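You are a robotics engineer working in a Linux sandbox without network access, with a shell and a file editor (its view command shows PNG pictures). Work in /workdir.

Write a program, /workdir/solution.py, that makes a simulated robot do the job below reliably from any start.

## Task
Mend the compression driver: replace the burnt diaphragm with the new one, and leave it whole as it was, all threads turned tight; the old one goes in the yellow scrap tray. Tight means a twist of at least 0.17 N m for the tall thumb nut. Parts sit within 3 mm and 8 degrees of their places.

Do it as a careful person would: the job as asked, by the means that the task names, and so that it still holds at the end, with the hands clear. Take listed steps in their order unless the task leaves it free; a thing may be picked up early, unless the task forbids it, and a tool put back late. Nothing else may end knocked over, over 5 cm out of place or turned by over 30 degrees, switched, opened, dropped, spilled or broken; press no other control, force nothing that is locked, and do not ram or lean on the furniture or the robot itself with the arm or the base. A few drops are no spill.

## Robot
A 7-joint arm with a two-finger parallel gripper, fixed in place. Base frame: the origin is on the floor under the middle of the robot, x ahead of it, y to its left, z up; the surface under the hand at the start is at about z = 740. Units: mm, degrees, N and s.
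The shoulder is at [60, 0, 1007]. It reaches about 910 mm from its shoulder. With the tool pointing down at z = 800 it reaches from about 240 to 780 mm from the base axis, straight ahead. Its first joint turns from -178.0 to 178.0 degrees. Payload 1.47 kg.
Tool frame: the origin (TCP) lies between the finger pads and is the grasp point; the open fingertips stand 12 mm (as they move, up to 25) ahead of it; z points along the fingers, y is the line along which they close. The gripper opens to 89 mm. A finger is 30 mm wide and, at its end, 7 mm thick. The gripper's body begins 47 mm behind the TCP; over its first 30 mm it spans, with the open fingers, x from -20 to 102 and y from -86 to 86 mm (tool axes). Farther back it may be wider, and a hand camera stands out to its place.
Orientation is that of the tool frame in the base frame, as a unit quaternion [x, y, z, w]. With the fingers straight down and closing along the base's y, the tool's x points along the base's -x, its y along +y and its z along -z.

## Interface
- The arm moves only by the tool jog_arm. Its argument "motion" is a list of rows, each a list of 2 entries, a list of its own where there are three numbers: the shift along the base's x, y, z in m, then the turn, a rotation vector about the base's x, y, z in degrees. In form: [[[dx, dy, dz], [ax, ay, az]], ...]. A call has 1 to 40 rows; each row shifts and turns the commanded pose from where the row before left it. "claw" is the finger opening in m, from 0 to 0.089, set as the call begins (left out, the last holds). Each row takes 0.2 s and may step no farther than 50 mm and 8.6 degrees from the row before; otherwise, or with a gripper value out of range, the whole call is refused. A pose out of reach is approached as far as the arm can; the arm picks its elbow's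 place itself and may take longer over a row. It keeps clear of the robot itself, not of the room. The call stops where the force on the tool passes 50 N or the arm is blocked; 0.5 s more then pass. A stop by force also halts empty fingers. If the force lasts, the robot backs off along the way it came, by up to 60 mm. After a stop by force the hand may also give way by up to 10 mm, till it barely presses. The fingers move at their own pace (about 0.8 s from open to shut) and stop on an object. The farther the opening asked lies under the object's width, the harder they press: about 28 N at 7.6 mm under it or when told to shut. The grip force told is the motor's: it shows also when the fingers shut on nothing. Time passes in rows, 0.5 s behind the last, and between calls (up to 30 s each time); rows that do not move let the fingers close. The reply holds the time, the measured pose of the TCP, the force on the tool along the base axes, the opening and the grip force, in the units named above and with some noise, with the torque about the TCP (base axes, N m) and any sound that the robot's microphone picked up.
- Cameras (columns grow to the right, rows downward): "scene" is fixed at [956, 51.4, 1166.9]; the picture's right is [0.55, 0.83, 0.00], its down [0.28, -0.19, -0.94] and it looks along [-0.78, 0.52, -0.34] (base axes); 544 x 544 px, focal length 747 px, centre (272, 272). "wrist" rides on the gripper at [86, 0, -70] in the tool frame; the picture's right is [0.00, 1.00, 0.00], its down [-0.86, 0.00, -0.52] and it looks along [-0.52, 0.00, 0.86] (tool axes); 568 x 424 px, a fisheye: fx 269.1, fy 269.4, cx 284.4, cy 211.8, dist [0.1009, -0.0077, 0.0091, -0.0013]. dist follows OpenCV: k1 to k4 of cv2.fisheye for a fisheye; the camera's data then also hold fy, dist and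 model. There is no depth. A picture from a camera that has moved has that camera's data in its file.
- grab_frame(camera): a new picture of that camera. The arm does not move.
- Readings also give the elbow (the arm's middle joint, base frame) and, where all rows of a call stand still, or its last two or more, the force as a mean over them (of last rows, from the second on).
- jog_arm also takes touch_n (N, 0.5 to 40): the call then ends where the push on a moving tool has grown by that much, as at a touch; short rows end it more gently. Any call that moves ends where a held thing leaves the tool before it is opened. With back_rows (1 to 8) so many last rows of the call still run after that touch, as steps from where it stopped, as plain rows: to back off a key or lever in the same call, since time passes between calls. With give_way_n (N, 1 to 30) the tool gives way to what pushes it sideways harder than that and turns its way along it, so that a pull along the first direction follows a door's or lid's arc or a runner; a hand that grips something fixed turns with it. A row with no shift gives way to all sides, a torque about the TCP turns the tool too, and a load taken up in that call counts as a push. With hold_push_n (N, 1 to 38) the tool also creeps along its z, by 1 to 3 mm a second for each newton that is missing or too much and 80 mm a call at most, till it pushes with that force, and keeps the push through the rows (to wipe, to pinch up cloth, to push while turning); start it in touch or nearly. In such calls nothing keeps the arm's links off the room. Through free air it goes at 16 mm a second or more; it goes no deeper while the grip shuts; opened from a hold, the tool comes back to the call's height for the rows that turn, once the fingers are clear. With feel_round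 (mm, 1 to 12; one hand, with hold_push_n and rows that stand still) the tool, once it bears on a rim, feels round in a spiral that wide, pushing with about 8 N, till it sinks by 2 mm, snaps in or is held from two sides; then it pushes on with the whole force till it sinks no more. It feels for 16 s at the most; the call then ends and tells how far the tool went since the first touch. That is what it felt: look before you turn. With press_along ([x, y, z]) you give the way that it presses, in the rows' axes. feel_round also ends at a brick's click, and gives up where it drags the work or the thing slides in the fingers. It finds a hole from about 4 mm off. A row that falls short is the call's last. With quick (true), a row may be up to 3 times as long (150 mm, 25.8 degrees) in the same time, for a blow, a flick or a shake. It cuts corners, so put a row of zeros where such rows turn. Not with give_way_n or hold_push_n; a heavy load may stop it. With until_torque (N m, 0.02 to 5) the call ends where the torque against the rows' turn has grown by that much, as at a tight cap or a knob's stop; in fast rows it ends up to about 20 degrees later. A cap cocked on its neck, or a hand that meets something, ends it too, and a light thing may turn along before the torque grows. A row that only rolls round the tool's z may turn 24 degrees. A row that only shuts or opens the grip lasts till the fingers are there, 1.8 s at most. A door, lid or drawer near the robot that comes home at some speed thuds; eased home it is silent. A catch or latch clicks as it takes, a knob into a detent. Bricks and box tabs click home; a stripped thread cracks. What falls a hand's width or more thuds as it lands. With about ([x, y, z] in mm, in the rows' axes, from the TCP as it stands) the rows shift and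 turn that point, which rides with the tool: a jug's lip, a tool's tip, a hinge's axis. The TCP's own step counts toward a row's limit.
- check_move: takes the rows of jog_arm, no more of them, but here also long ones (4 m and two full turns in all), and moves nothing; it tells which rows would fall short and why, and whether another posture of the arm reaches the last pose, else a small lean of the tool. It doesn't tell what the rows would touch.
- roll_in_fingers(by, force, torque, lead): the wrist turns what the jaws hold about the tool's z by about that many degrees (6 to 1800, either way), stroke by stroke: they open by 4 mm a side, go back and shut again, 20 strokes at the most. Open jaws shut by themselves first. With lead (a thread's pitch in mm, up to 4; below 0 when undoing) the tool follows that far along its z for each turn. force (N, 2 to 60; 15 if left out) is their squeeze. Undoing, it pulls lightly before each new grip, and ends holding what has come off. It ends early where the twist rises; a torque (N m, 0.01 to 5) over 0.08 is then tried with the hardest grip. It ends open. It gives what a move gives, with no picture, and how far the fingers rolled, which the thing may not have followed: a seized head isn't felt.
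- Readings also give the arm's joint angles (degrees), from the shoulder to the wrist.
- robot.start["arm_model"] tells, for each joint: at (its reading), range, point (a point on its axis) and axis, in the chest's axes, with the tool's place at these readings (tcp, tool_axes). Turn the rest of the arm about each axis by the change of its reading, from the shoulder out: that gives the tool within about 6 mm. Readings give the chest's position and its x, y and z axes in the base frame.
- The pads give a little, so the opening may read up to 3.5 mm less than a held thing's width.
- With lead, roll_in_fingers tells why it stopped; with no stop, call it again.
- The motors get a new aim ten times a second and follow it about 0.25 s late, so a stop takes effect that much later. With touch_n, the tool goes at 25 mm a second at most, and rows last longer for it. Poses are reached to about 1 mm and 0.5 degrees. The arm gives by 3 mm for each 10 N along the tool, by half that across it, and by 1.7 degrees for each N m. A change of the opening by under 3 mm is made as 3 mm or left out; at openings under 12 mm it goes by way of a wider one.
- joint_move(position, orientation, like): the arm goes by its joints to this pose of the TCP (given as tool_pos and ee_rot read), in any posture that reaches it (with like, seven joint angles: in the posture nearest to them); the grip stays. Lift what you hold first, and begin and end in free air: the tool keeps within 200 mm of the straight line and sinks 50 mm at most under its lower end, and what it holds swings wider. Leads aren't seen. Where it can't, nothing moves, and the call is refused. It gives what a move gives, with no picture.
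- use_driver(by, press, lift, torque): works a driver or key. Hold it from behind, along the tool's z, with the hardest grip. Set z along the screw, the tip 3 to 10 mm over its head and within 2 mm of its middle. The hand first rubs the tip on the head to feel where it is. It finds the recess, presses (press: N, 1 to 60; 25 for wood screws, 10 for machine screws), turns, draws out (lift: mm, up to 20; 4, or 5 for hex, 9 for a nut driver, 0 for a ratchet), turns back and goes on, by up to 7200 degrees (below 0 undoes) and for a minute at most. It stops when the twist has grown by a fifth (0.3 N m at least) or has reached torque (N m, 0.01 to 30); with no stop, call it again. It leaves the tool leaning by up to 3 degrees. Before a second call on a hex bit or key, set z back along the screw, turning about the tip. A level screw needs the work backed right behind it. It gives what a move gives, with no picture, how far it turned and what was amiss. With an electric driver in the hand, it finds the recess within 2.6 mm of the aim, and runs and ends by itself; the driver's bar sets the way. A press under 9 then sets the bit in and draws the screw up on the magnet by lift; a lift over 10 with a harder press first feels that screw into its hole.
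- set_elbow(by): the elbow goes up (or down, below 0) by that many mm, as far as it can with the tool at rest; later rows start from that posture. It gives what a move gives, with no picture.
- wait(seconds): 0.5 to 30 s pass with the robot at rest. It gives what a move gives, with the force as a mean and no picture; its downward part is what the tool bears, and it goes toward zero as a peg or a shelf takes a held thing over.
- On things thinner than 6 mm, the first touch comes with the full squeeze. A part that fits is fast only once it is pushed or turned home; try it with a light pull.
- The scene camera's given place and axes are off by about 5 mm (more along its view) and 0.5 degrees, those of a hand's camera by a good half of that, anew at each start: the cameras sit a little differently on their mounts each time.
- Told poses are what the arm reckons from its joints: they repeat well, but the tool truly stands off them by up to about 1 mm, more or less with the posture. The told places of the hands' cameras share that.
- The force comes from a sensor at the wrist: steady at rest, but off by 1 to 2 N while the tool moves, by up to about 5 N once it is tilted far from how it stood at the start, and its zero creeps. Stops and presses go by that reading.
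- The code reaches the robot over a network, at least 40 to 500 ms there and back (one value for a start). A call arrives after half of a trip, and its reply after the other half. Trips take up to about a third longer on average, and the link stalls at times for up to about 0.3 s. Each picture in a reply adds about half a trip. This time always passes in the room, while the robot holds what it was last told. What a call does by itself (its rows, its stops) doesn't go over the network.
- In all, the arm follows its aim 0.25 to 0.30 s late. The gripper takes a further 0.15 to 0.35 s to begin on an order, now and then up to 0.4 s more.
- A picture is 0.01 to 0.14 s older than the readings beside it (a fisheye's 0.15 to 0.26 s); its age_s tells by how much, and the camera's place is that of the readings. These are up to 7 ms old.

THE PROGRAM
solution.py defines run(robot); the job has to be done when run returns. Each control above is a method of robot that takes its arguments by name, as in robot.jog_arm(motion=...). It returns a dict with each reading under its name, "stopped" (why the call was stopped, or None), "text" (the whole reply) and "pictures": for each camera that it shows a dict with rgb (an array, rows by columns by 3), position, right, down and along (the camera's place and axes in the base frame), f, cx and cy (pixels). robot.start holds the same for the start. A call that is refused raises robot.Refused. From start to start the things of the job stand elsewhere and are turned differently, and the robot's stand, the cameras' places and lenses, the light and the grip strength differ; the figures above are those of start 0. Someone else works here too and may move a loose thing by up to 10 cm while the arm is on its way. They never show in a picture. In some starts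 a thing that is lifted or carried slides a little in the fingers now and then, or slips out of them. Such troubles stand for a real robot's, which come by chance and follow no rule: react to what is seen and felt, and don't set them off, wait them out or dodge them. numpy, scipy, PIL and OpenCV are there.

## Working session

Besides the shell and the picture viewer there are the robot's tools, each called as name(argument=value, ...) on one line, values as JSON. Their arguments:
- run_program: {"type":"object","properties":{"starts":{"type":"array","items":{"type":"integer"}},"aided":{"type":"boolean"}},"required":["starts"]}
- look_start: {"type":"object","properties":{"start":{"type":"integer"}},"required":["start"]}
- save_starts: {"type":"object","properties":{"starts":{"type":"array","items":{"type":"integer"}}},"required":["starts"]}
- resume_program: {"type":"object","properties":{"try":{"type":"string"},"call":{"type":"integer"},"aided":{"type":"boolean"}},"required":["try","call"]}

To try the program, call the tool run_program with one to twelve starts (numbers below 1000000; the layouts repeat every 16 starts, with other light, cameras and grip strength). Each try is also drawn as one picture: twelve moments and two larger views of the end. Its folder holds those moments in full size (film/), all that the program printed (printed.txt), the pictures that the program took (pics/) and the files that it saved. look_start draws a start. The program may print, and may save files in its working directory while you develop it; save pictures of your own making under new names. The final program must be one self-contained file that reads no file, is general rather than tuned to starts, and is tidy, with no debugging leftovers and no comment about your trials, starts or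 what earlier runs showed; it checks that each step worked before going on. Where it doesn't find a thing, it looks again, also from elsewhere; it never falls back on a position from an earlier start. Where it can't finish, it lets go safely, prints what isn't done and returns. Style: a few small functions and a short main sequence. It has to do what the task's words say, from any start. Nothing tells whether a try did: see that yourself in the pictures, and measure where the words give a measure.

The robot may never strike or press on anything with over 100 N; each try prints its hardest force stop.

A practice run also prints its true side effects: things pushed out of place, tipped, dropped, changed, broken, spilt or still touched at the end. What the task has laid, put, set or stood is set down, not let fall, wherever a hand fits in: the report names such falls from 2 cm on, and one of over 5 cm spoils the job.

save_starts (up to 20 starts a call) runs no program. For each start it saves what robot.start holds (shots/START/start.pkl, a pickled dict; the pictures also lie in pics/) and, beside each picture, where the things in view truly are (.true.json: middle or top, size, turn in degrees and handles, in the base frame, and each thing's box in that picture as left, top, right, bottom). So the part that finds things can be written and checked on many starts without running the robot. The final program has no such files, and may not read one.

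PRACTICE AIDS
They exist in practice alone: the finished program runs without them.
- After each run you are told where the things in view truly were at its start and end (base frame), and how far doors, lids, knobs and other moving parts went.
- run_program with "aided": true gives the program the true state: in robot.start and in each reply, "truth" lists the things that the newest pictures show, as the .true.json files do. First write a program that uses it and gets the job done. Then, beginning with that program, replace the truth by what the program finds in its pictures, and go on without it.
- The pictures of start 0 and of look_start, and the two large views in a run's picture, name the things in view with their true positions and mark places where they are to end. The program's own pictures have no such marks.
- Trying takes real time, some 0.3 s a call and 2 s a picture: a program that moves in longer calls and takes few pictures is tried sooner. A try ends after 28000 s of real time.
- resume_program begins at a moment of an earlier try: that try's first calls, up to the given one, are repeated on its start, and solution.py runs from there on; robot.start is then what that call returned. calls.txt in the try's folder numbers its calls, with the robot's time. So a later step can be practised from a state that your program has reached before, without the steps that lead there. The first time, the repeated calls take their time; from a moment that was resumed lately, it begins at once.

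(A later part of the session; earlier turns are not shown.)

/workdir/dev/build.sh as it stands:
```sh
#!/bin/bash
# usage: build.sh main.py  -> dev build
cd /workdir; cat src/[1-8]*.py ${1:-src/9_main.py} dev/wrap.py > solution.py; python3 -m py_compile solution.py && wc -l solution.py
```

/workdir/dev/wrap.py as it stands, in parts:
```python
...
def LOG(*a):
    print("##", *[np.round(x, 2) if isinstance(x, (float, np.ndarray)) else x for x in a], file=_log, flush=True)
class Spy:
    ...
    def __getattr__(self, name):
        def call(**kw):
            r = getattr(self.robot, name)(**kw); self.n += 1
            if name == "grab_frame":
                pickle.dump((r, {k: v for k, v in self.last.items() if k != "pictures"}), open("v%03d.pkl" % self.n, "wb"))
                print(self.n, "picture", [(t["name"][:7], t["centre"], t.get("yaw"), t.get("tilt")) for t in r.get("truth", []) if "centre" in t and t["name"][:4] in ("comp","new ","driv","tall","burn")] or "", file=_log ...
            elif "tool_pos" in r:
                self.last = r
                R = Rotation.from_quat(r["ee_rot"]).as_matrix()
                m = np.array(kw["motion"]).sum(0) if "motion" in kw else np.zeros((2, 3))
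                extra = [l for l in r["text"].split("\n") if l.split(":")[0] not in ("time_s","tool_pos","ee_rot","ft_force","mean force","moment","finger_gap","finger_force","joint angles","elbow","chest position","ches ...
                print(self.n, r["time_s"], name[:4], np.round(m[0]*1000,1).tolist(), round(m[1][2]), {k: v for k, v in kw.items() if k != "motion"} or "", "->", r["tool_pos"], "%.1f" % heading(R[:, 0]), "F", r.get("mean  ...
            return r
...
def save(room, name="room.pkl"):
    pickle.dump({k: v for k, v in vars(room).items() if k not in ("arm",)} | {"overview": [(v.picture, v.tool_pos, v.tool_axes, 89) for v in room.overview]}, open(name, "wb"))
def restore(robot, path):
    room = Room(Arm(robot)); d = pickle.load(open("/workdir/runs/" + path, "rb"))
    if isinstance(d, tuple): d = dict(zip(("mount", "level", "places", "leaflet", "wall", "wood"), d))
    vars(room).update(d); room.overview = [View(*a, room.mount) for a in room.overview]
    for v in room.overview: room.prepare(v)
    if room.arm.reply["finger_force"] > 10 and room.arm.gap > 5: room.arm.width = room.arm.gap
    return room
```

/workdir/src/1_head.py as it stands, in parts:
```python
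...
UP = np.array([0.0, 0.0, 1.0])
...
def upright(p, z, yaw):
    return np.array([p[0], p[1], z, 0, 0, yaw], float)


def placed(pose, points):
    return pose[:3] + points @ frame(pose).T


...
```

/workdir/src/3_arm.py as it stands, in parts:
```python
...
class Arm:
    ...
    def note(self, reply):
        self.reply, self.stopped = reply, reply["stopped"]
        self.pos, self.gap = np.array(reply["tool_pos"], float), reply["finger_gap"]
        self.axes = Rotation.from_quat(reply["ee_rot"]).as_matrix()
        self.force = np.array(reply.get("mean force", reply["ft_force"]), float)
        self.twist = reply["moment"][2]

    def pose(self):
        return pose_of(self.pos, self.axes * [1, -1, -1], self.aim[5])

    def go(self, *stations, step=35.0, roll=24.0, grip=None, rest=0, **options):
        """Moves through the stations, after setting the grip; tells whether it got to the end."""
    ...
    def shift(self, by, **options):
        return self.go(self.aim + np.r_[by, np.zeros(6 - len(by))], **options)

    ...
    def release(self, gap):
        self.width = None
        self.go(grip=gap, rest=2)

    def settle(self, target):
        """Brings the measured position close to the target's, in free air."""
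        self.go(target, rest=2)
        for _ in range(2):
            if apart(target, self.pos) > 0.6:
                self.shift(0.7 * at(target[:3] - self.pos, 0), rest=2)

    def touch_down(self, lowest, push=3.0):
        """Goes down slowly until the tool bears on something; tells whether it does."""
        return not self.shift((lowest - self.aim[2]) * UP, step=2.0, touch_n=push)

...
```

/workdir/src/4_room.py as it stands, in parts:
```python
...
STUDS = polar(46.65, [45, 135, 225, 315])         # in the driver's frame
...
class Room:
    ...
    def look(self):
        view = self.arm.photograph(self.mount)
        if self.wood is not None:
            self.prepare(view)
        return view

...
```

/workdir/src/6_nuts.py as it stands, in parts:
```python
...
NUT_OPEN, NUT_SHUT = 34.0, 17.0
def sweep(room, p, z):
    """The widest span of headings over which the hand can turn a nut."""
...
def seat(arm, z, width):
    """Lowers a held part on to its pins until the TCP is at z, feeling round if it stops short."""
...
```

```bash
cd /workdir; cat > dev/lg.sh <<'E'
#!/bin/bash
# short log: only notes, stops, grips
grep -E "^##|stopped|Error|Trouble|line |sound|went" /workdir/runs/$1/log.txt | sed -E "s/ jog_ / /; s/stopped in row/ST/; s/: the force on the tool changed by.*//; s/ j [-0-9.]+ [-0-9.]+//; s/  +/ /g" | cut -c1-${2:-210}
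E
chmod +x dev/lg.sh; dev/lg.sh 014_start10; tail -2 runs/014_start10/calls.txt
```

```text
## locate driver guess [376.1 568.8 740.6 0. 0. 78.52] rough [372.6 568.3 740.6 0. 0. 0. ] fit [375.92 567.94 740.16 -0.37 0.19 78.56] 0.78
## pins [375.92 567.94 740.16 -0.37 0.19 168.56]
## locate new diaphragm guess [173.83 297.38 740. 0. 0. 0. ] rough [237.83 314.88 740.6 0. 0. 0. ] fit [179.37 299.96 742.4 0.42 -2.22 -75.85] 0.01
## locate new diaphragm guess [237.83 314.88 740.6 0. 0. 0. ] rough [237.33 315.88 740.6 0. 0. 0. ] fit [239.49 317.31 740.83 0.22 -0.64 37.47] 0.86
## plan new diaphragm [239.21 317.22 765.03 0.22 -0.64 45.51] [375.92 567.94 814.8 0. 0. -4.09] 1.0 0.98
## True
## hold new diaphragm [ 0.51 -0.09 -23.37 -0.23 -0.14 -7.56] -> [ 0.67 0.02 -23.25 -0.23 1.34 -7.29] 0.9
## hold new diaphragm [ 0.67 0.02 -23.25 -0.23 1.34 -7.29] -> [ 0.72 -0.12 -23.8 -0.04 1.41 -7.44] 0.9
49 791.8 [0.0, 0.0, -15.0] 0 {'touch_n': 3.0} -> [374.7, 568.4, 814.0] -4.5 F [0.0, -0.4, 0.7] M [0.02, 0.04, 0.01] g 56.0 26.3 ST 8
## lower new diaphragm [ 0.08 0.27 -0.37]
## True
## locate new diaphragm guess [375.93 568.2 790.22 0.02 0.15 -11.91] rough [373.93 567.7 790.6 0. 0. 0. ] fit [376.06 567.93 791. 0. -0.6 -11.88] 0.87
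## locate cover guess [300. 420. 740.6 0. 0. -11. ] rough [299.5 419.5 740.6 0. 0. 0. ] fit [299.91 419.92 740.3 -0.05 0.02 -11.47] 0.73
## plan cover [299.93 419.96 788.9 -0.05 0.02 -34.74] [375.92 567.94 839.2 0. 0. 55.91] 0.97 1.0
## True
## hold cover [ -0.18 0.07 -48.6 0.02 -0.23 23.7 ] -> [ -0.52 -0.13 -48.72 0.05 -0.28 23.38] 0.62
## hold cover [ -0.52 -0.13 -48.72 0.05 -0.28 23.38] -> [ -0.96 0.01 -48.81 0.01 -0.34 23.56] 0.69
85 850.9 [0.0, 0.0, -26.0] 0 {'touch_n': 3.0} -> [377.2, 569.5, 839.0] 54.6 F [-0.1, -0.9, 0.8] M [0.13, -0.02, 0.0] g 36.0 22.7 ST 13
## lower cover [ 0.56 0.53 -0.4 ]
## True
## locate cover guess [376.42 568.5 790.2 0.02 0.07 78.17] rough [375.92 566.5 790.6 0. 0. 0. ] fit [376.77 568.3 790.22 -0.04 -0.04 78.32] 0.66
## locate nut 1 guess [ 2.76 408.9 748.8 0. 0. 0. ] rough [ 3.76 409.9 740.6 0. 0. 0. ] fit [ 3.7 409.97 748.65 1.64 -1.73 -0. ] 0.73
## plan nut 1 [ 2.04 408.39 803.6 1.64 -1.73 32.82] [414.79 593.73 858.6 0. 0. 34.14] 0.98 0.99
## hold nut 1 [ 0.01 0.61 -54.1 0.12 -0.22 -32.52] -> [ -1.16 0.24 -54.55 0.86 1.55 -32.54] 0.68
## hold nut 1 [ -1.16 0.24 -54.55 0.86 1.55 -32.54] -> [ -0.27 0.25 -53.74 0.56 0.78 -32.56] 0.71
448 903.7 s jog_arm
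449 903.8 s grab_frame
```

```bash
cd /workdir && cat > dev/e12.py <<'E'

def run(robot):
    room=restore(robot,"014_start10/room.pkl"); arm=room.arm; L=room.level; P=room.places
    stud=placed(P["driver"],STUDS)[2]; low,high=sweep(room,stud,L+113); LOG(low,high,L+113)
    arm.settle(upright(stud,L+127,high)); arm.touch_down(L+110); arm.go(rest=4,hold_push_n=4); arm.aim[2]=arm.pos[2]
    for k in range(5):
        z=arm.pos[2]
        arm.go(upright(stud,z+3,arm.aim[5]),rest=3); LOG("pull",k,arm.pos[2]-z,arm.force)
        arm.go(upright(stud,z-2,arm.aim[5]),rest=3); LOG("push",arm.pos[2]-L,arm.force)
        if arm.aim[5]-48<low: break
        arm.shift([0,0,0,0,0,-48],rest=2)
    z=arm.pos[2]
    for k in range(14):
        arm.width=None
        arm.go(upright(stud,z,arm.aim[5]),upright(stud,z,high),grip=NUT_OPEN); 
        if k==0: room.look()
        ok=arm.go(upright(stud,z,low),grip=NUT_SHUT,until_torque=0.1,rest=2); LOG("stroke",k,ok,arm.pos[2]-L,arm.force,arm.twist,arm.aim[5],arm.stopped)
        z-=0.8*(high-low)/360
        if not ok: break
    arm.go(rest=4); LOG(arm.twist)
    for k in range(8):
        arm.shift([0,0,0,0,0,-4 if arm.aim[5]>low+4 else 0],rest=3); LOG("tight",arm.pose()[5],arm.twist)
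        if abs(arm.twist)>0.4: break
    arm.release(34); arm.shift(25*UP); room.look()
    save(room)
E
dev/build.sh dev/e12.py
```

```text
930 solution.py
```

resume_program(try="014_start10", call=448, aided=true)

```text
start 10: the program ran to its end; ended at 1031 s after 54 calls; force stops 0; side effects: none; picture: runs/015_start10/film.png
truly, at the start (base frame, mm): compression driver middle [376.0, 569.0, 773.0], turned -11.0 degrees; new diaphragm middle [174.0, 297.0, 748.0], turned -142.0 degrees; driver cover middle [376.0, 569.0, 809.0], turned -11.0 degrees; tall thumb nut middle [337.0, 544.0, 819.0], turned -11.0 degrees; tall thumb nut middle [402.0, 531.0, 819.0], turned -11.0 degrees; tall thumb nut middle [415.0, 595.0, 819.0], turned -11.0 degrees; tall thumb nut middle [350.0, 608.0, 819.0], turned -11.0 degrees; yellow scrap tray top [505.0, 422.0, 744.0], turned 0.0 degrees; scrap tray middle [505.0, 422.0, 754.0], turned 0.0 degrees
truly, at the end (base frame, mm): compression driver middle [376.0, 569.0, 773.0], turned -12.0 degrees; driver cover middle [377.0, 569.0, 809.0], turned 78.0 degrees; tall thumb nut middle [-52.0, 409.0, 769.0], turned 133.0 degrees; tall thumb nut middle [-51.0, 354.0, 769.0], turned 128.0 degrees; tall thumb nut middle [3.0, 354.0, 769.0], turned 5.0 degrees; tall thumb nut middle [416.0, 594.0, 819.0], turned -96.0 degrees; burnt diaphragm middle [502.0, 422.0, 752.0], turned -11.0 degrees; yellow scrap tray top [505.0, 422.0, 744.0], turned 0.0 degrees; scrap tray middle [505.0, 422.0, 754.0], turned 0.0 degrees; leaflet middle [-20.0, 582.0, 873.0], turned 4.0 degrees
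```

```bash
cd /workdir; dev/lg.sh 015_start10 260; grep picture runs/015_start10/log.txt | cut -c1-400
```

```text
## -84.86 47.14 853.6
2 906.9 [0.0, 0.0, -17.0] 0 {'touch_n': 3.0} -> [415.6, 594.2, 857.5] 47.3 F [1.8, 3.4, -2.8] M [0.16, -0.03, 0.0] g 24.8 27.3 ST 6
## pull 0 0.0 [ 0.33 -0.51 0.9 ]
## push 117.0 [-0.14 -1.59 5.97]
## pull 1 0.0 [1.33 1.71 0.37]
## push 116.9 [-0.27 -0.52 6.48]
## pull 2 0.0 [ 2.1 3.27 -0.15]
## push 116.7 [0.69 0.86 5.65]
## stroke 0 True 113.3 [2.37 4.74 0.63] 0.01 -84.86 None
## stroke 1 True 113.2 [2.13 3.47 0.52] 0.03 -84.86 None
## stroke 2 True 113.0 [2.25 3.04 0.44] -0.01 -84.86 None
## stroke 3 True 112.5 [1.84 2.59 0.39] 0.01 -84.86 None
## stroke 4 True 111.7 [1.78 3.14 0.52] 0.02 -84.86 None
## stroke 5 True 111.6 [2.12 3.05 0.42] 0.01 -84.86 None
## stroke 6 True 111.5 [1.74 2.93 0.53] 0.02 -84.86 None
## stroke 7 True 111.2 [2.16 3.33 0.44] 0.01 -84.86 None
## stroke 8 True 111.3 [2.47 2.2 0.61] 0.02 -84.86 None
## stroke 9 True 111.1 [1.39 2.1 0.54] 0.03 -84.86 None
## stroke 10 True 110.7 [1.42 2.65 0.57] 0.02 -84.86 None
## stroke 11 True 109.8 [2. 3.01 0.69] 0.01 -84.86 None
## stroke 12 True 109.3 [2.29 2.62 0.75] 0.01 -84.86 None
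## stroke 13 True 109.3 [2.33 3.32 0.8 ] 0.02 -84.86 None
## 0.02
## tight -85.06 0.02
## tight -85.06 0.02
## tight -85.06 0.02
## tight -85.06 0.03
## tight -85.06 0.02
## tight -85.06 0.03
## tight -85.06 0.02
## tight -85.06 0.03
14 picture [('compres', [376.0, 569.0, 773.0], -12.0, 0), ('driver ', [377.0, 569.0, 809.0], 78.0, 0), ('tall th', [-52.0, 409.0, 769.0], 133.0, 0), ('tall th', [-51.0, 354.0, 769.0], 128.0, 0), ('tall th', [3.0, 354.0, 769.0], 5.0, 0), ('tall th', [415.0, 595.0, 824.0], -43.0, 0), ('burnt d', [502.0, 422.0, 752.0], -11.0, 0)]
54 picture [('compres', [376.0, 569.0, 773.0], -12.0, 0), ('driver ', [377.0, 569.0, 809.0], 78.0, 0), ('tall th', [-52.0, 409.0, 769.0], 133.0, 0), ('tall th', [-51.0, 354.0, 769.0], 128.0, 0), ('tall th', [3.0, 354.0, 769.0], 5.0, 0), ('tall th', [416.0, 594.0, 819.0], -96.0, 0), ('burnt d', [502.0, 422.0, 752.0], -11.0, 0)]
```

```bash
cd /workdir && cat > dev/e12.py <<'E'

def run(robot):
    room=restore(robot,"014_start10/room.pkl"); arm=room.arm; L=room.level; P=room.places
    stud=placed(P["driver"],STUDS)[2]+[0,0.8,0]; low,high=sweep(room,stud,L+113); LOG(low,high,L+113)
    arm.settle(upright(stud,L+127,high)); arm.touch_down(L+110); LOG(arm.reply["text"]); arm.go(rest=3); LOG("rest",arm.pos,arm.force)
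    for k in range(5):
        z=arm.pos[2]
        arm.go(upright(arm.aim,z+4,arm.aim[5]),rest=3); LOG("pull",k,arm.pos[2]-z,arm.force)
        arm.go(upright(arm.aim,z-3,arm.aim[5]),rest=3); LOG("push",arm.pos[2]-L,arm.force)
        if arm.aim[5]-40<low: break
        arm.shift([0,0,0,0,0,-40],rest=2)
    z=arm.pos[2]; stud=arm.aim.copy()
    for k in range(20):
        arm.width=None
        arm.go(upright(stud,z,arm.aim[5]),upright(stud,z,high),grip=NUT_OPEN); 
        ok=arm.go(upright(stud,z,low),grip=NUT_SHUT,until_torque=0.1,rest=2); LOG("stroke",k,ok,arm.pos-L*UP,arm.force,arm.twist,arm.aim[5],arm.stopped)
        z-=0.8*(high-low)/360; stud[:2]+=0.15*arm.force[:2]
        if not ok: break
    LOG(arm.reply["text"])
    arm.go(rest=4); LOG(arm.twist, arm.pose())
    for k in range(12):
        if arm.aim[5]<low+4:
            arm.go(upright(stud,z,high),grip=NUT_OPEN); arm.go(grip=NUT_SHUT,rest=2)
        arm.shift([0,0,0,0,0,-3],rest=3); LOG("tight",arm.pose()[5],arm.twist)
        if abs(arm.twist)>0.5: break
    arm.release(34); arm.shift(25*UP); room.look()
    save(room)
E
dev/build.sh dev/e12.py
```

```text
932 solution.py
```

resume_program(try="014_start10", call=448, aided=true)

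```text
start 10: the program ran to its end; ended at 1066 s after 65 calls; force stops 0; side effects: none; picture: runs/016_start10/film.png
truly, at the start (base frame, mm): compression driver middle [376.0, 569.0, 773.0], turned -11.0 degrees; new diaphragm middle [174.0, 297.0, 748.0], turned -142.0 degrees; driver cover middle [376.0, 569.0, 809.0], turned -11.0 degrees; tall thumb nut middle [337.0, 544.0, 819.0], turned -11.0 degrees; tall thumb nut middle [402.0, 531.0, 819.0], turned -11.0 degrees; tall thumb nut middle [415.0, 595.0, 819.0], turned -11.0 degrees; tall thumb nut middle [350.0, 608.0, 819.0], turned -11.0 degrees; yellow scrap tray top [505.0, 422.0, 744.0], turned 0.0 degrees; scrap tray middle [505.0, 422.0, 754.0], turned 0.0 degrees
truly, at the end (base frame, mm): compression driver middle [376.0, 569.0, 773.0], turned -12.0 degrees; driver cover middle [377.0, 569.0, 809.0], turned 78.0 degrees; tall thumb nut middle [-52.0, 409.0, 769.0], turned 133.0 degrees; tall thumb nut middle [-51.0, 354.0, 769.0], turned 128.0 degrees; tall thumb nut middle [3.0, 354.0, 769.0], turned 5.0 degrees; tall thumb nut middle [415.0, 595.0, 819.0], turned 23.0 degrees; burnt diaphragm middle [502.0, 422.0, 752.0], turned -11.0 degrees; yellow scrap tray top [505.0, 422.0, 744.0], turned 0.0 degrees; scrap tray middle [505.0, 422.0, 754.0], turned 0.0 degrees; leaflet middle [-20.0, 582.0, 873.0], turned 4.0 degrees
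```

```bash
cd /workdir; grep -vE "^[0-9]+ [0-9.]+ jog_|^(chest|joint|elbow|ee_rot|finger|time_s)" runs/016_start10/log.txt | cut -c1-330
```

```text
## -84.83 43.17 853.6
## time_s: 907.1
tool_pos: [415.4, 594.6, 857.4]
ft_force: [0.3, -0.4, 1.2]
moment: [0.11, 0.01, 0.0]
stopped in row 7: the force on the tool changed by as much as was asked; the commanded pose now lies on the row's line, as far along as the tool got
## rest [415.4 594.6 857.4] [ 0.36 -0.55  0.85]
## pull 0 4.2 [ 0.79  0.6  -1.03]
## push 117.1 [-0.08 -1.19  3.22]
## pull 1 0.1 [ 0.9   1.34 -6.27]
## push 117.0 [-1.43 -2.97 -1.55]
## pull 2 0.0 [ 1.23  1.85 -8.93]
## push 116.8 [-1.44 -3.31 -0.78]
## pull 3 0.0 [ 0.35 -0.6  -8.9 ]
## push 116.7 [-1.76 -4.05 -2.42]
## stroke 0 True [415.1 594.9 116.6] [2.38 3.13 0.54] 0.01 -84.83 None
## stroke 1 True [415.2 594.4 116.6] [ 0.42 -0.19  0.29] -0.03 -84.83 None
## stroke 2 True [415.2 594.4 115.7] [ 0.32 -0.39  0.45] 0.0 -84.83 None
## stroke 3 True [415.1 594.6 116.7] [ 0.32 -0.51  0.68] -0.02 -84.83 None
## stroke 4 True [415.1 594.4 115.1] [ 0.5  -0.18  0.37] -0.02 -84.83 None
## stroke 5 True [415.2 594.2 114.7] [ 0.08 -0.39  0.61] -0.02 -84.83 None
## stroke 6 True [415.1 594.4 115.9] [-0.02 -0.19  0.67] -0.02 -84.83 None
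## stroke 7 True [415.1 594.3 114.2] [ 0.11 -0.34  0.55] -0.02 -84.83 None
## stroke 8 True [414.8 594.7 114.1] [ 0.23 -0.23  0.5 ] -0.02 -84.83 None
## stroke 9 True [414.8 594.8 113.8] [-0.29 -0.01  0.43] -0.03 -84.83 None
## stroke 10 True [415.  594.5 113.6] [-0.39 -1.22  0.59] -0.02 -84.83 None
## stroke 11 True [415.  594.6 113.5] [ 0.23 -0.65  0.66] -0.02 -84.83 None
## stroke 12 True [415.  594.9 113.2] [0.71 2.48 0.79] 0.02 -84.83 None
## stroke 13 True [415.1 594.2 112.5] [ 0.04 -0.53  0.7 ] -0.01 -84.83 None
## stroke 14 True [415.3 594.4 113.5] [ 0.17 -0.85  1.02] -0.02 -84.83 None
## stroke 15 False [415.3 594.6 112.1] [-1.75 -0.89  0.85] -0.09 -84.73 stopped in row 11: the torque grew by the amount asked; the commanded pose is now the measured one
## time_s: 1035.7
tool_pos: [415.3, 594.6, 852.7]
ft_force: [-1.0, -0.8, 0.6]
mean force: [-1.75, -0.89, 0.85]
moment: [0.1, 0.06, -0.09]
stopped in row 11: the torque grew by the amount asked; the commanded pose is now the measured one
## -0.02 [415.3  594.6  852.7    0.33  -0.15 -84.41]
## tight 40.86 0.05
## tight 37.56 0.06
## tight 34.91 0.07
## tight 31.91 0.07
## tight 28.82 0.09
## tight 25.88 0.1
## tight 22.84 0.11
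## tight 19.7 0.08
## tight 16.8 0.06
## tight 13.78 0.04
## tight 10.67 0.09
## tight 7.8 0.1
65 picture [('compres', [376.0, 569.0, 773.0], -12.0, 0), ('driver ', [377.0, 569.0, 809.0], 78.0, 0), ('tall th', [-52.0, 409.0, 769.0], 133.0, 0), ('tall th', [-51.0, 354.0, 769.0], 128.0, 0), ('tall th', [3.0, 354.0, 769.0], 5.0, 0), ('tall th', [415.0, 595.0, 819.0], 23.0, 0), ('burnt d', [502.0, 422.0, 752.0], -11.0, 0)]
```

```bash
cd /workdir && tail -3 runs/016_start10/calls.txt; cat > dev/e13.py <<'E'

def run(robot):
    room=restore(robot,"016_start10/room.pkl"); arm=room.arm; L=room.level; P=room.places
    stud=np.array([415.2,594.5,0]); z=L+112.5; low,high=-84,44
    arm.go(upright(stud,z+20,high)); arm.go(upright(stud,z,high),step=4)
    for j in range(3):
        arm.go(upright(stud,z,high),grip=NUT_OPEN); arm.go(grip=NUT_SHUT,rest=2); T=[]
        for k in range(20):
            arm.shift([0,0,0,0,0,-6],rest=2); T.append((round(arm.pose()[5]),arm.twist,arm.gap))
            if abs(arm.twist)>0.7: break
        LOG(T); room.look()
        if abs(arm.twist)>0.7: break
    arm.release(34); arm.shift(25*UP); room.look()
E
dev/build.sh dev/e13.py
```

```text
511 1064.8 s jog_arm
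512 1065.8 s jog_arm
513 1065.8 s grab_frame
918 solution.py
```

resume_program(try="016_start10", call=512, aided=true)

```text
start 10: the program ran to its end; ended at 1171 s after 78 calls; force stops 0; side effects: none; picture: runs/017_start10/film.png
truly, at the start (base frame, mm): compression driver middle [376.0, 569.0, 773.0], turned -11.0 degrees; new diaphragm middle [174.0, 297.0, 748.0], turned -142.0 degrees; driver cover middle [376.0, 569.0, 809.0], turned -11.0 degrees; tall thumb nut middle [337.0, 544.0, 819.0], turned -11.0 degrees; tall thumb nut middle [402.0, 531.0, 819.0], turned -11.0 degrees; tall thumb nut middle [415.0, 595.0, 819.0], turned -11.0 degrees; tall thumb nut middle [350.0, 608.0, 819.0], turned -11.0 degrees; yellow scrap tray top [505.0, 422.0, 744.0], turned 0.0 degrees; scrap tray middle [505.0, 422.0, 754.0], turned 0.0 degrees
truly, at the end (base frame, mm): compression driver middle [376.0, 569.0, 773.0], turned -12.0 degrees; driver cover middle [377.0, 569.0, 809.0], turned 78.0 degrees; tall thumb nut middle [-52.0, 409.0, 769.0], turned 133.0 degrees; tall thumb nut middle [-51.0, 354.0, 769.0], turned 128.0 degrees; tall thumb nut middle [3.0, 354.0, 769.0], turned 5.0 degrees; tall thumb nut middle [415.0, 595.0, 819.0], turned 2.0 degrees; burnt diaphragm middle [502.0, 422.0, 752.0], turned -11.0 degrees; yellow scrap tray top [505.0, 422.0, 744.0], turned 0.0 degrees; scrap tray middle [505.0, 422.0, 754.0], turned 0.0 degrees; leaflet middle [-20.0, 582.0, 873.0], turned 4.0 degrees
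```

```bash
cd /workdir; grep -E "^##|picture|sound|crack" runs/017_start10/log.txt | sed -e "s/('tall th', \[[-3][^)]*), //g" | cut -c1-520
```

```text
## [(38, 0.11, 24.1), (32, 0.19, 24.4), (26, 0.16, 24.4), (20, 0.19, 24.8), (14, 0.14, 24.8), (8, 0.11, 24.8), (2, 0.03, 24.8), (-4, 0.15, 24.1), (-10, 0.18, 24.4), (-16, 0.15, 24.8), (-22, 0.14, 24.8), (-28, 0.07, 24.8), (-34, 0.09, 24.4), (-40, 0.2, 24.4), (-46, 0.11, 24.8), (-52, 0.12, 24.8), (-58, 0.06, 24.8), (-64, 0.03, 24.4), (-70, 0.19, 24.4), (-76, 0.15, 24.8)]
26 picture [('compres', [376.0, 569.0, 773.0], -12.0, 0), ('driver ', [377.0, 569.0, 809.0], 78.0, 0), ('tall th', [415.0, 595.0, 819.0], 8.0, 0), ('burnt d', [502.0, 422.0, 752.0], -11.0, 0)]
## [(38, 0.13, 24.8), (32, 0.09, 24.8), (26, 0.05, 24.4), (20, 0.22, 24.4), (14, 0.12, 24.8), (8, 0.13, 24.8), (2, 0.13, 24.8), (-4, -0.01, 24.4), (-10, 0.23, 24.4), (-16, 0.13, 24.8), (-22, 0.14, 24.8), (-28, 0.12, 24.8), (-34, 0.01, 24.4), (-40, 0.17, 24.1), (-46, 0.2, 24.8), (-52, 0.17, 24.8), (-58, 0.1, 24.8), (-64, 0.04, 24.8), (-70, 0.12, 24.1), (-76, 0.16, 24.8)]
50 picture [('compres', [376.0, 569.0, 773.0], -12.0, 0), ('driver ', [377.0, 569.0, 809.0], 78.0, 0), ('tall th', [415.0, 595.0, 819.0], 5.0, 0), ('burnt d', [502.0, 422.0, 752.0], -11.0, 0)]
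## [(38, 0.16, 24.8), (32, 0.09, 24.8), (26, 0.07, 24.8), (20, 0.15, 24.1), (14, 0.19, 24.4), (8, 0.2, 24.8), (2, 0.12, 24.8), (-4, 0.1, 24.8), (-10, 0.14, 24.4), (-16, 0.2, 24.4), (-22, 0.12, 24.8), (-28, 0.12, 24.8), (-34, 0.06, 24.8), (-40, 0.02, 24.4), (-46, 0.21, 24.4), (-52, 0.18, 24.8), (-58, 0.16, 24.8), (-64, 0.09, 24.8), (-70, 0.05, 24.4), (-76, 0.22, 24.4)]
74 picture [('compres', [376.0, 569.0, 773.0], -12.0, 0), ('driver ', [377.0, 569.0, 809.0], 78.0, 0), ('tall th', [415.0, 595.0, 819.0], 2.0, 0), ('burnt d', [502.0, 422.0, 752.0], -11.0, 0)]
78 picture [('compres', [376.0, 569.0, 773.0], -12.0, 0), ('driver ', [377.0, 569.0, 809.0], 78.0, 0), ('tall th', [415.0, 595.0, 819.0], 2.0, 0), ('burnt d', [502.0, 422.0, 752.0], -11.0, 0)]
```

```bash
cd /workdir
cat > dev/e13.py <<'E'

def run(robot):
    room=restore(robot,"016_start10/room.pkl"); arm=room.arm; L=room.level; P=room.places
    stud=np.array([415.2,594.5,0]); z=L+112.5; low,high=-84,44
    def ny():
        r=robot.grab_frame(camera="wrist"); return [t["yaw"] for t in r["truth"] if t["name"].startswith("tall") and t["centre"][2]>800]
    arm.go(upright(stud,z+20,high)); arm.go(upright(stud,z,high),step=4); LOG("start",ny())
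    def slip(tag,grip,roll,n=1,**o):
        for _ in range(n):
            arm.go(upright(stud,z,arm.aim[5]),upright(stud,z,high),grip=NUT_OPEN); arm.go(grip=grip,rest=2); f=arm.reply["finger_force"]
            ok=arm.go(upright(stud,z,low),roll=roll,**o); LOG(tag,ok,round(arm.pose()[5]),arm.twist,f,ny())
    slip("claw10 slow ut.15",10,4,until_torque=0.15)
    slip("claw10 slow ut.2",10,4,until_torque=0.2)
    slip("claw10 slow ut.25",10,4,until_torque=0.25)
    slip("claw10 slow ut.3",10,4,until_torque=0.3)
    slip("claw0 slow",0,4)
    slip("claw0 fast",0,24,2)
    slip("claw0 fast ut.3",0,24,until_torque=0.3)
    arm.go(upright(stud,z,-20),grip=NUT_OPEN)
    r=robot.roll_in_fingers(by=40,force=60,torque=0.4); LOG(r["text"].split("moment")[1].replace("\n"," ")[:60],r["text"].split("\n")[-3:],ny()); arm.note(r); arm.aim=arm.pose()
    # torque against angle
    arm.go(upright(stud,z,low),grip=NUT_OPEN); arm.go(grip=0,rest=2); T=[]
    for k in range(30):
        arm.shift([0,0,0,0,0,4]); T.append(arm.twist)
        if k%3==2: LOG("undo",round(arm.pose()[5]),T[-3:],ny())
    for k in range(30):
        arm.shift([0,0,0,0,0,-4]); T.append(arm.twist)
        if k%3==2: LOG("do",round(arm.pose()[5]),T[-3:],ny())
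    arm.release(34); arm.shift(25*UP)
E
dev/build.sh dev/e13.py
```

```text
934 solution.py
```

resume_program(try="016_start10", call=512, aided=true)

```text
start 10: the program ran to its end; ended at 1192 s after 122 calls; force stops 0; side effects: none; picture: runs/018_start10/film.png
truly, at the start (base frame, mm): compression driver middle [376.0, 569.0, 773.0], turned -11.0 degrees; new diaphragm middle [174.0, 297.0, 748.0], turned -142.0 degrees; driver cover middle [376.0, 569.0, 809.0], turned -11.0 degrees; tall thumb nut middle [337.0, 544.0, 819.0], turned -11.0 degrees; tall thumb nut middle [402.0, 531.0, 819.0], turned -11.0 degrees; tall thumb nut middle [415.0, 595.0, 819.0], turned -11.0 degrees; tall thumb nut middle [350.0, 608.0, 819.0], turned -11.0 degrees; yellow scrap tray top [505.0, 422.0, 744.0], turned 0.0 degrees; scrap tray middle [505.0, 422.0, 754.0], turned 0.0 degrees
truly, at the end (base frame, mm): compression driver middle [376.0, 569.0, 773.0], turned -12.0 degrees; driver cover middle [377.0, 569.0, 809.0], turned 78.0 degrees; tall thumb nut middle [-52.0, 409.0, 769.0], turned 133.0 degrees; tall thumb nut middle [-51.0, 354.0, 769.0], turned 128.0 degrees; tall thumb nut middle [3.0, 354.0, 769.0], turned 5.0 degrees; tall thumb nut middle [415.0, 595.0, 819.0], turned 7.0 degrees; burnt diaphragm middle [502.0, 422.0, 752.0], turned -11.0 degrees; yellow scrap tray top [505.0, 422.0, 744.0], turned 0.0 degrees; scrap tray middle [505.0, 422.0, 754.0], turned 0.0 degrees; leaflet middle [-20.0, 582.0, 873.0], turned 4.0 degrees
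```

```bash
cd /workdir; grep -E "^##|sound|crack| roll " runs/018_start10/log.txt | cut -c1-620
```

```text
## start [23.0]
## claw10 slow ut.15 False 40 -0.14 27.6 [24.0]
## claw10 slow ut.2 False 40 -0.16 27.9 [24.0]
## claw10 slow ut.25 False 36 -0.2 27.5 [21.0]
## claw10 slow ut.3 False 31 -0.15 27.3 [17.0]
## claw0 slow True -83 0.2 28.1 [6.0]
## claw0 fast True -83 0.21 27.8 [4.0]
## claw0 fast True -83 0.23 28.1 [3.0]
## claw0 fast ut.3 False -16 -0.01 28.7 [3.0]
37 1132.2 roll [0.0, 0.0, 0.0] 0 {'by': 40, 'force': 60, 'torque': 0.4} -> [414.8, 595.2, 853.0] -59.5 F [0.35, -0.44, 0.71] M [0.07, 0.05, 0.0] g 36.8 0.0 j 2.0 119.3  ['fingers rolled: 40.0', 'strokes: 1']
## : [0.07, 0.05, 0.0] finger_gap: 36.8 finger_force: 0.0 joint ['chest axes: [[1.0, 0.0, 0.0], [0.0, 1.0, 0.0], [0.0, 0.0, 1.0]]', 'fingers rolled: 40.0', 'strokes: 1'] [2.0]
## undo -73 [-0.12, -0.07, -0.2] [3.0]
## undo -61 [-0.3, -0.29, -0.26] [10.0]
## undo -48 [-0.2, -0.19, -0.1] [23.0]
## undo -36 [-0.11, -0.11, -0.08] [34.0]
## undo -24 [-0.07, -0.07, -0.06] [47.0]
## undo -12 [-0.04, -0.03, -0.03] [59.0]
## undo 0 [-0.02, -0.01, -0.02] [71.0]
## undo 12 [-0.03, -0.02, -0.03] [83.0]
## undo 24 [-0.02, 0.01, 0.0] [95.0]
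## undo 36 [-0.02, 0.02, -0.02] [107.0]
## do 24 [0.02, 0.01, 0.01] [95.0]
## do 12 [0.02, 0.01, 0.0] [84.0]
## do 0 [0.02, 0.01, 0.01] [72.0]
## do -12 [-0.01, 0.02, 0.02] [60.0]
## do -24 [0.04, 0.04, 0.05] [48.0]
## do -36 [0.09, 0.08, 0.11] [36.0]
## do -48 [0.11, 0.12, 0.15] [26.0]
## do -60 [0.18, 0.2, 0.24] [17.0]
## do -71 [0.29, 0.31, 0.32] [8.0]
## do -84 [0.27, 0.24, 0.2] [7.0]
```

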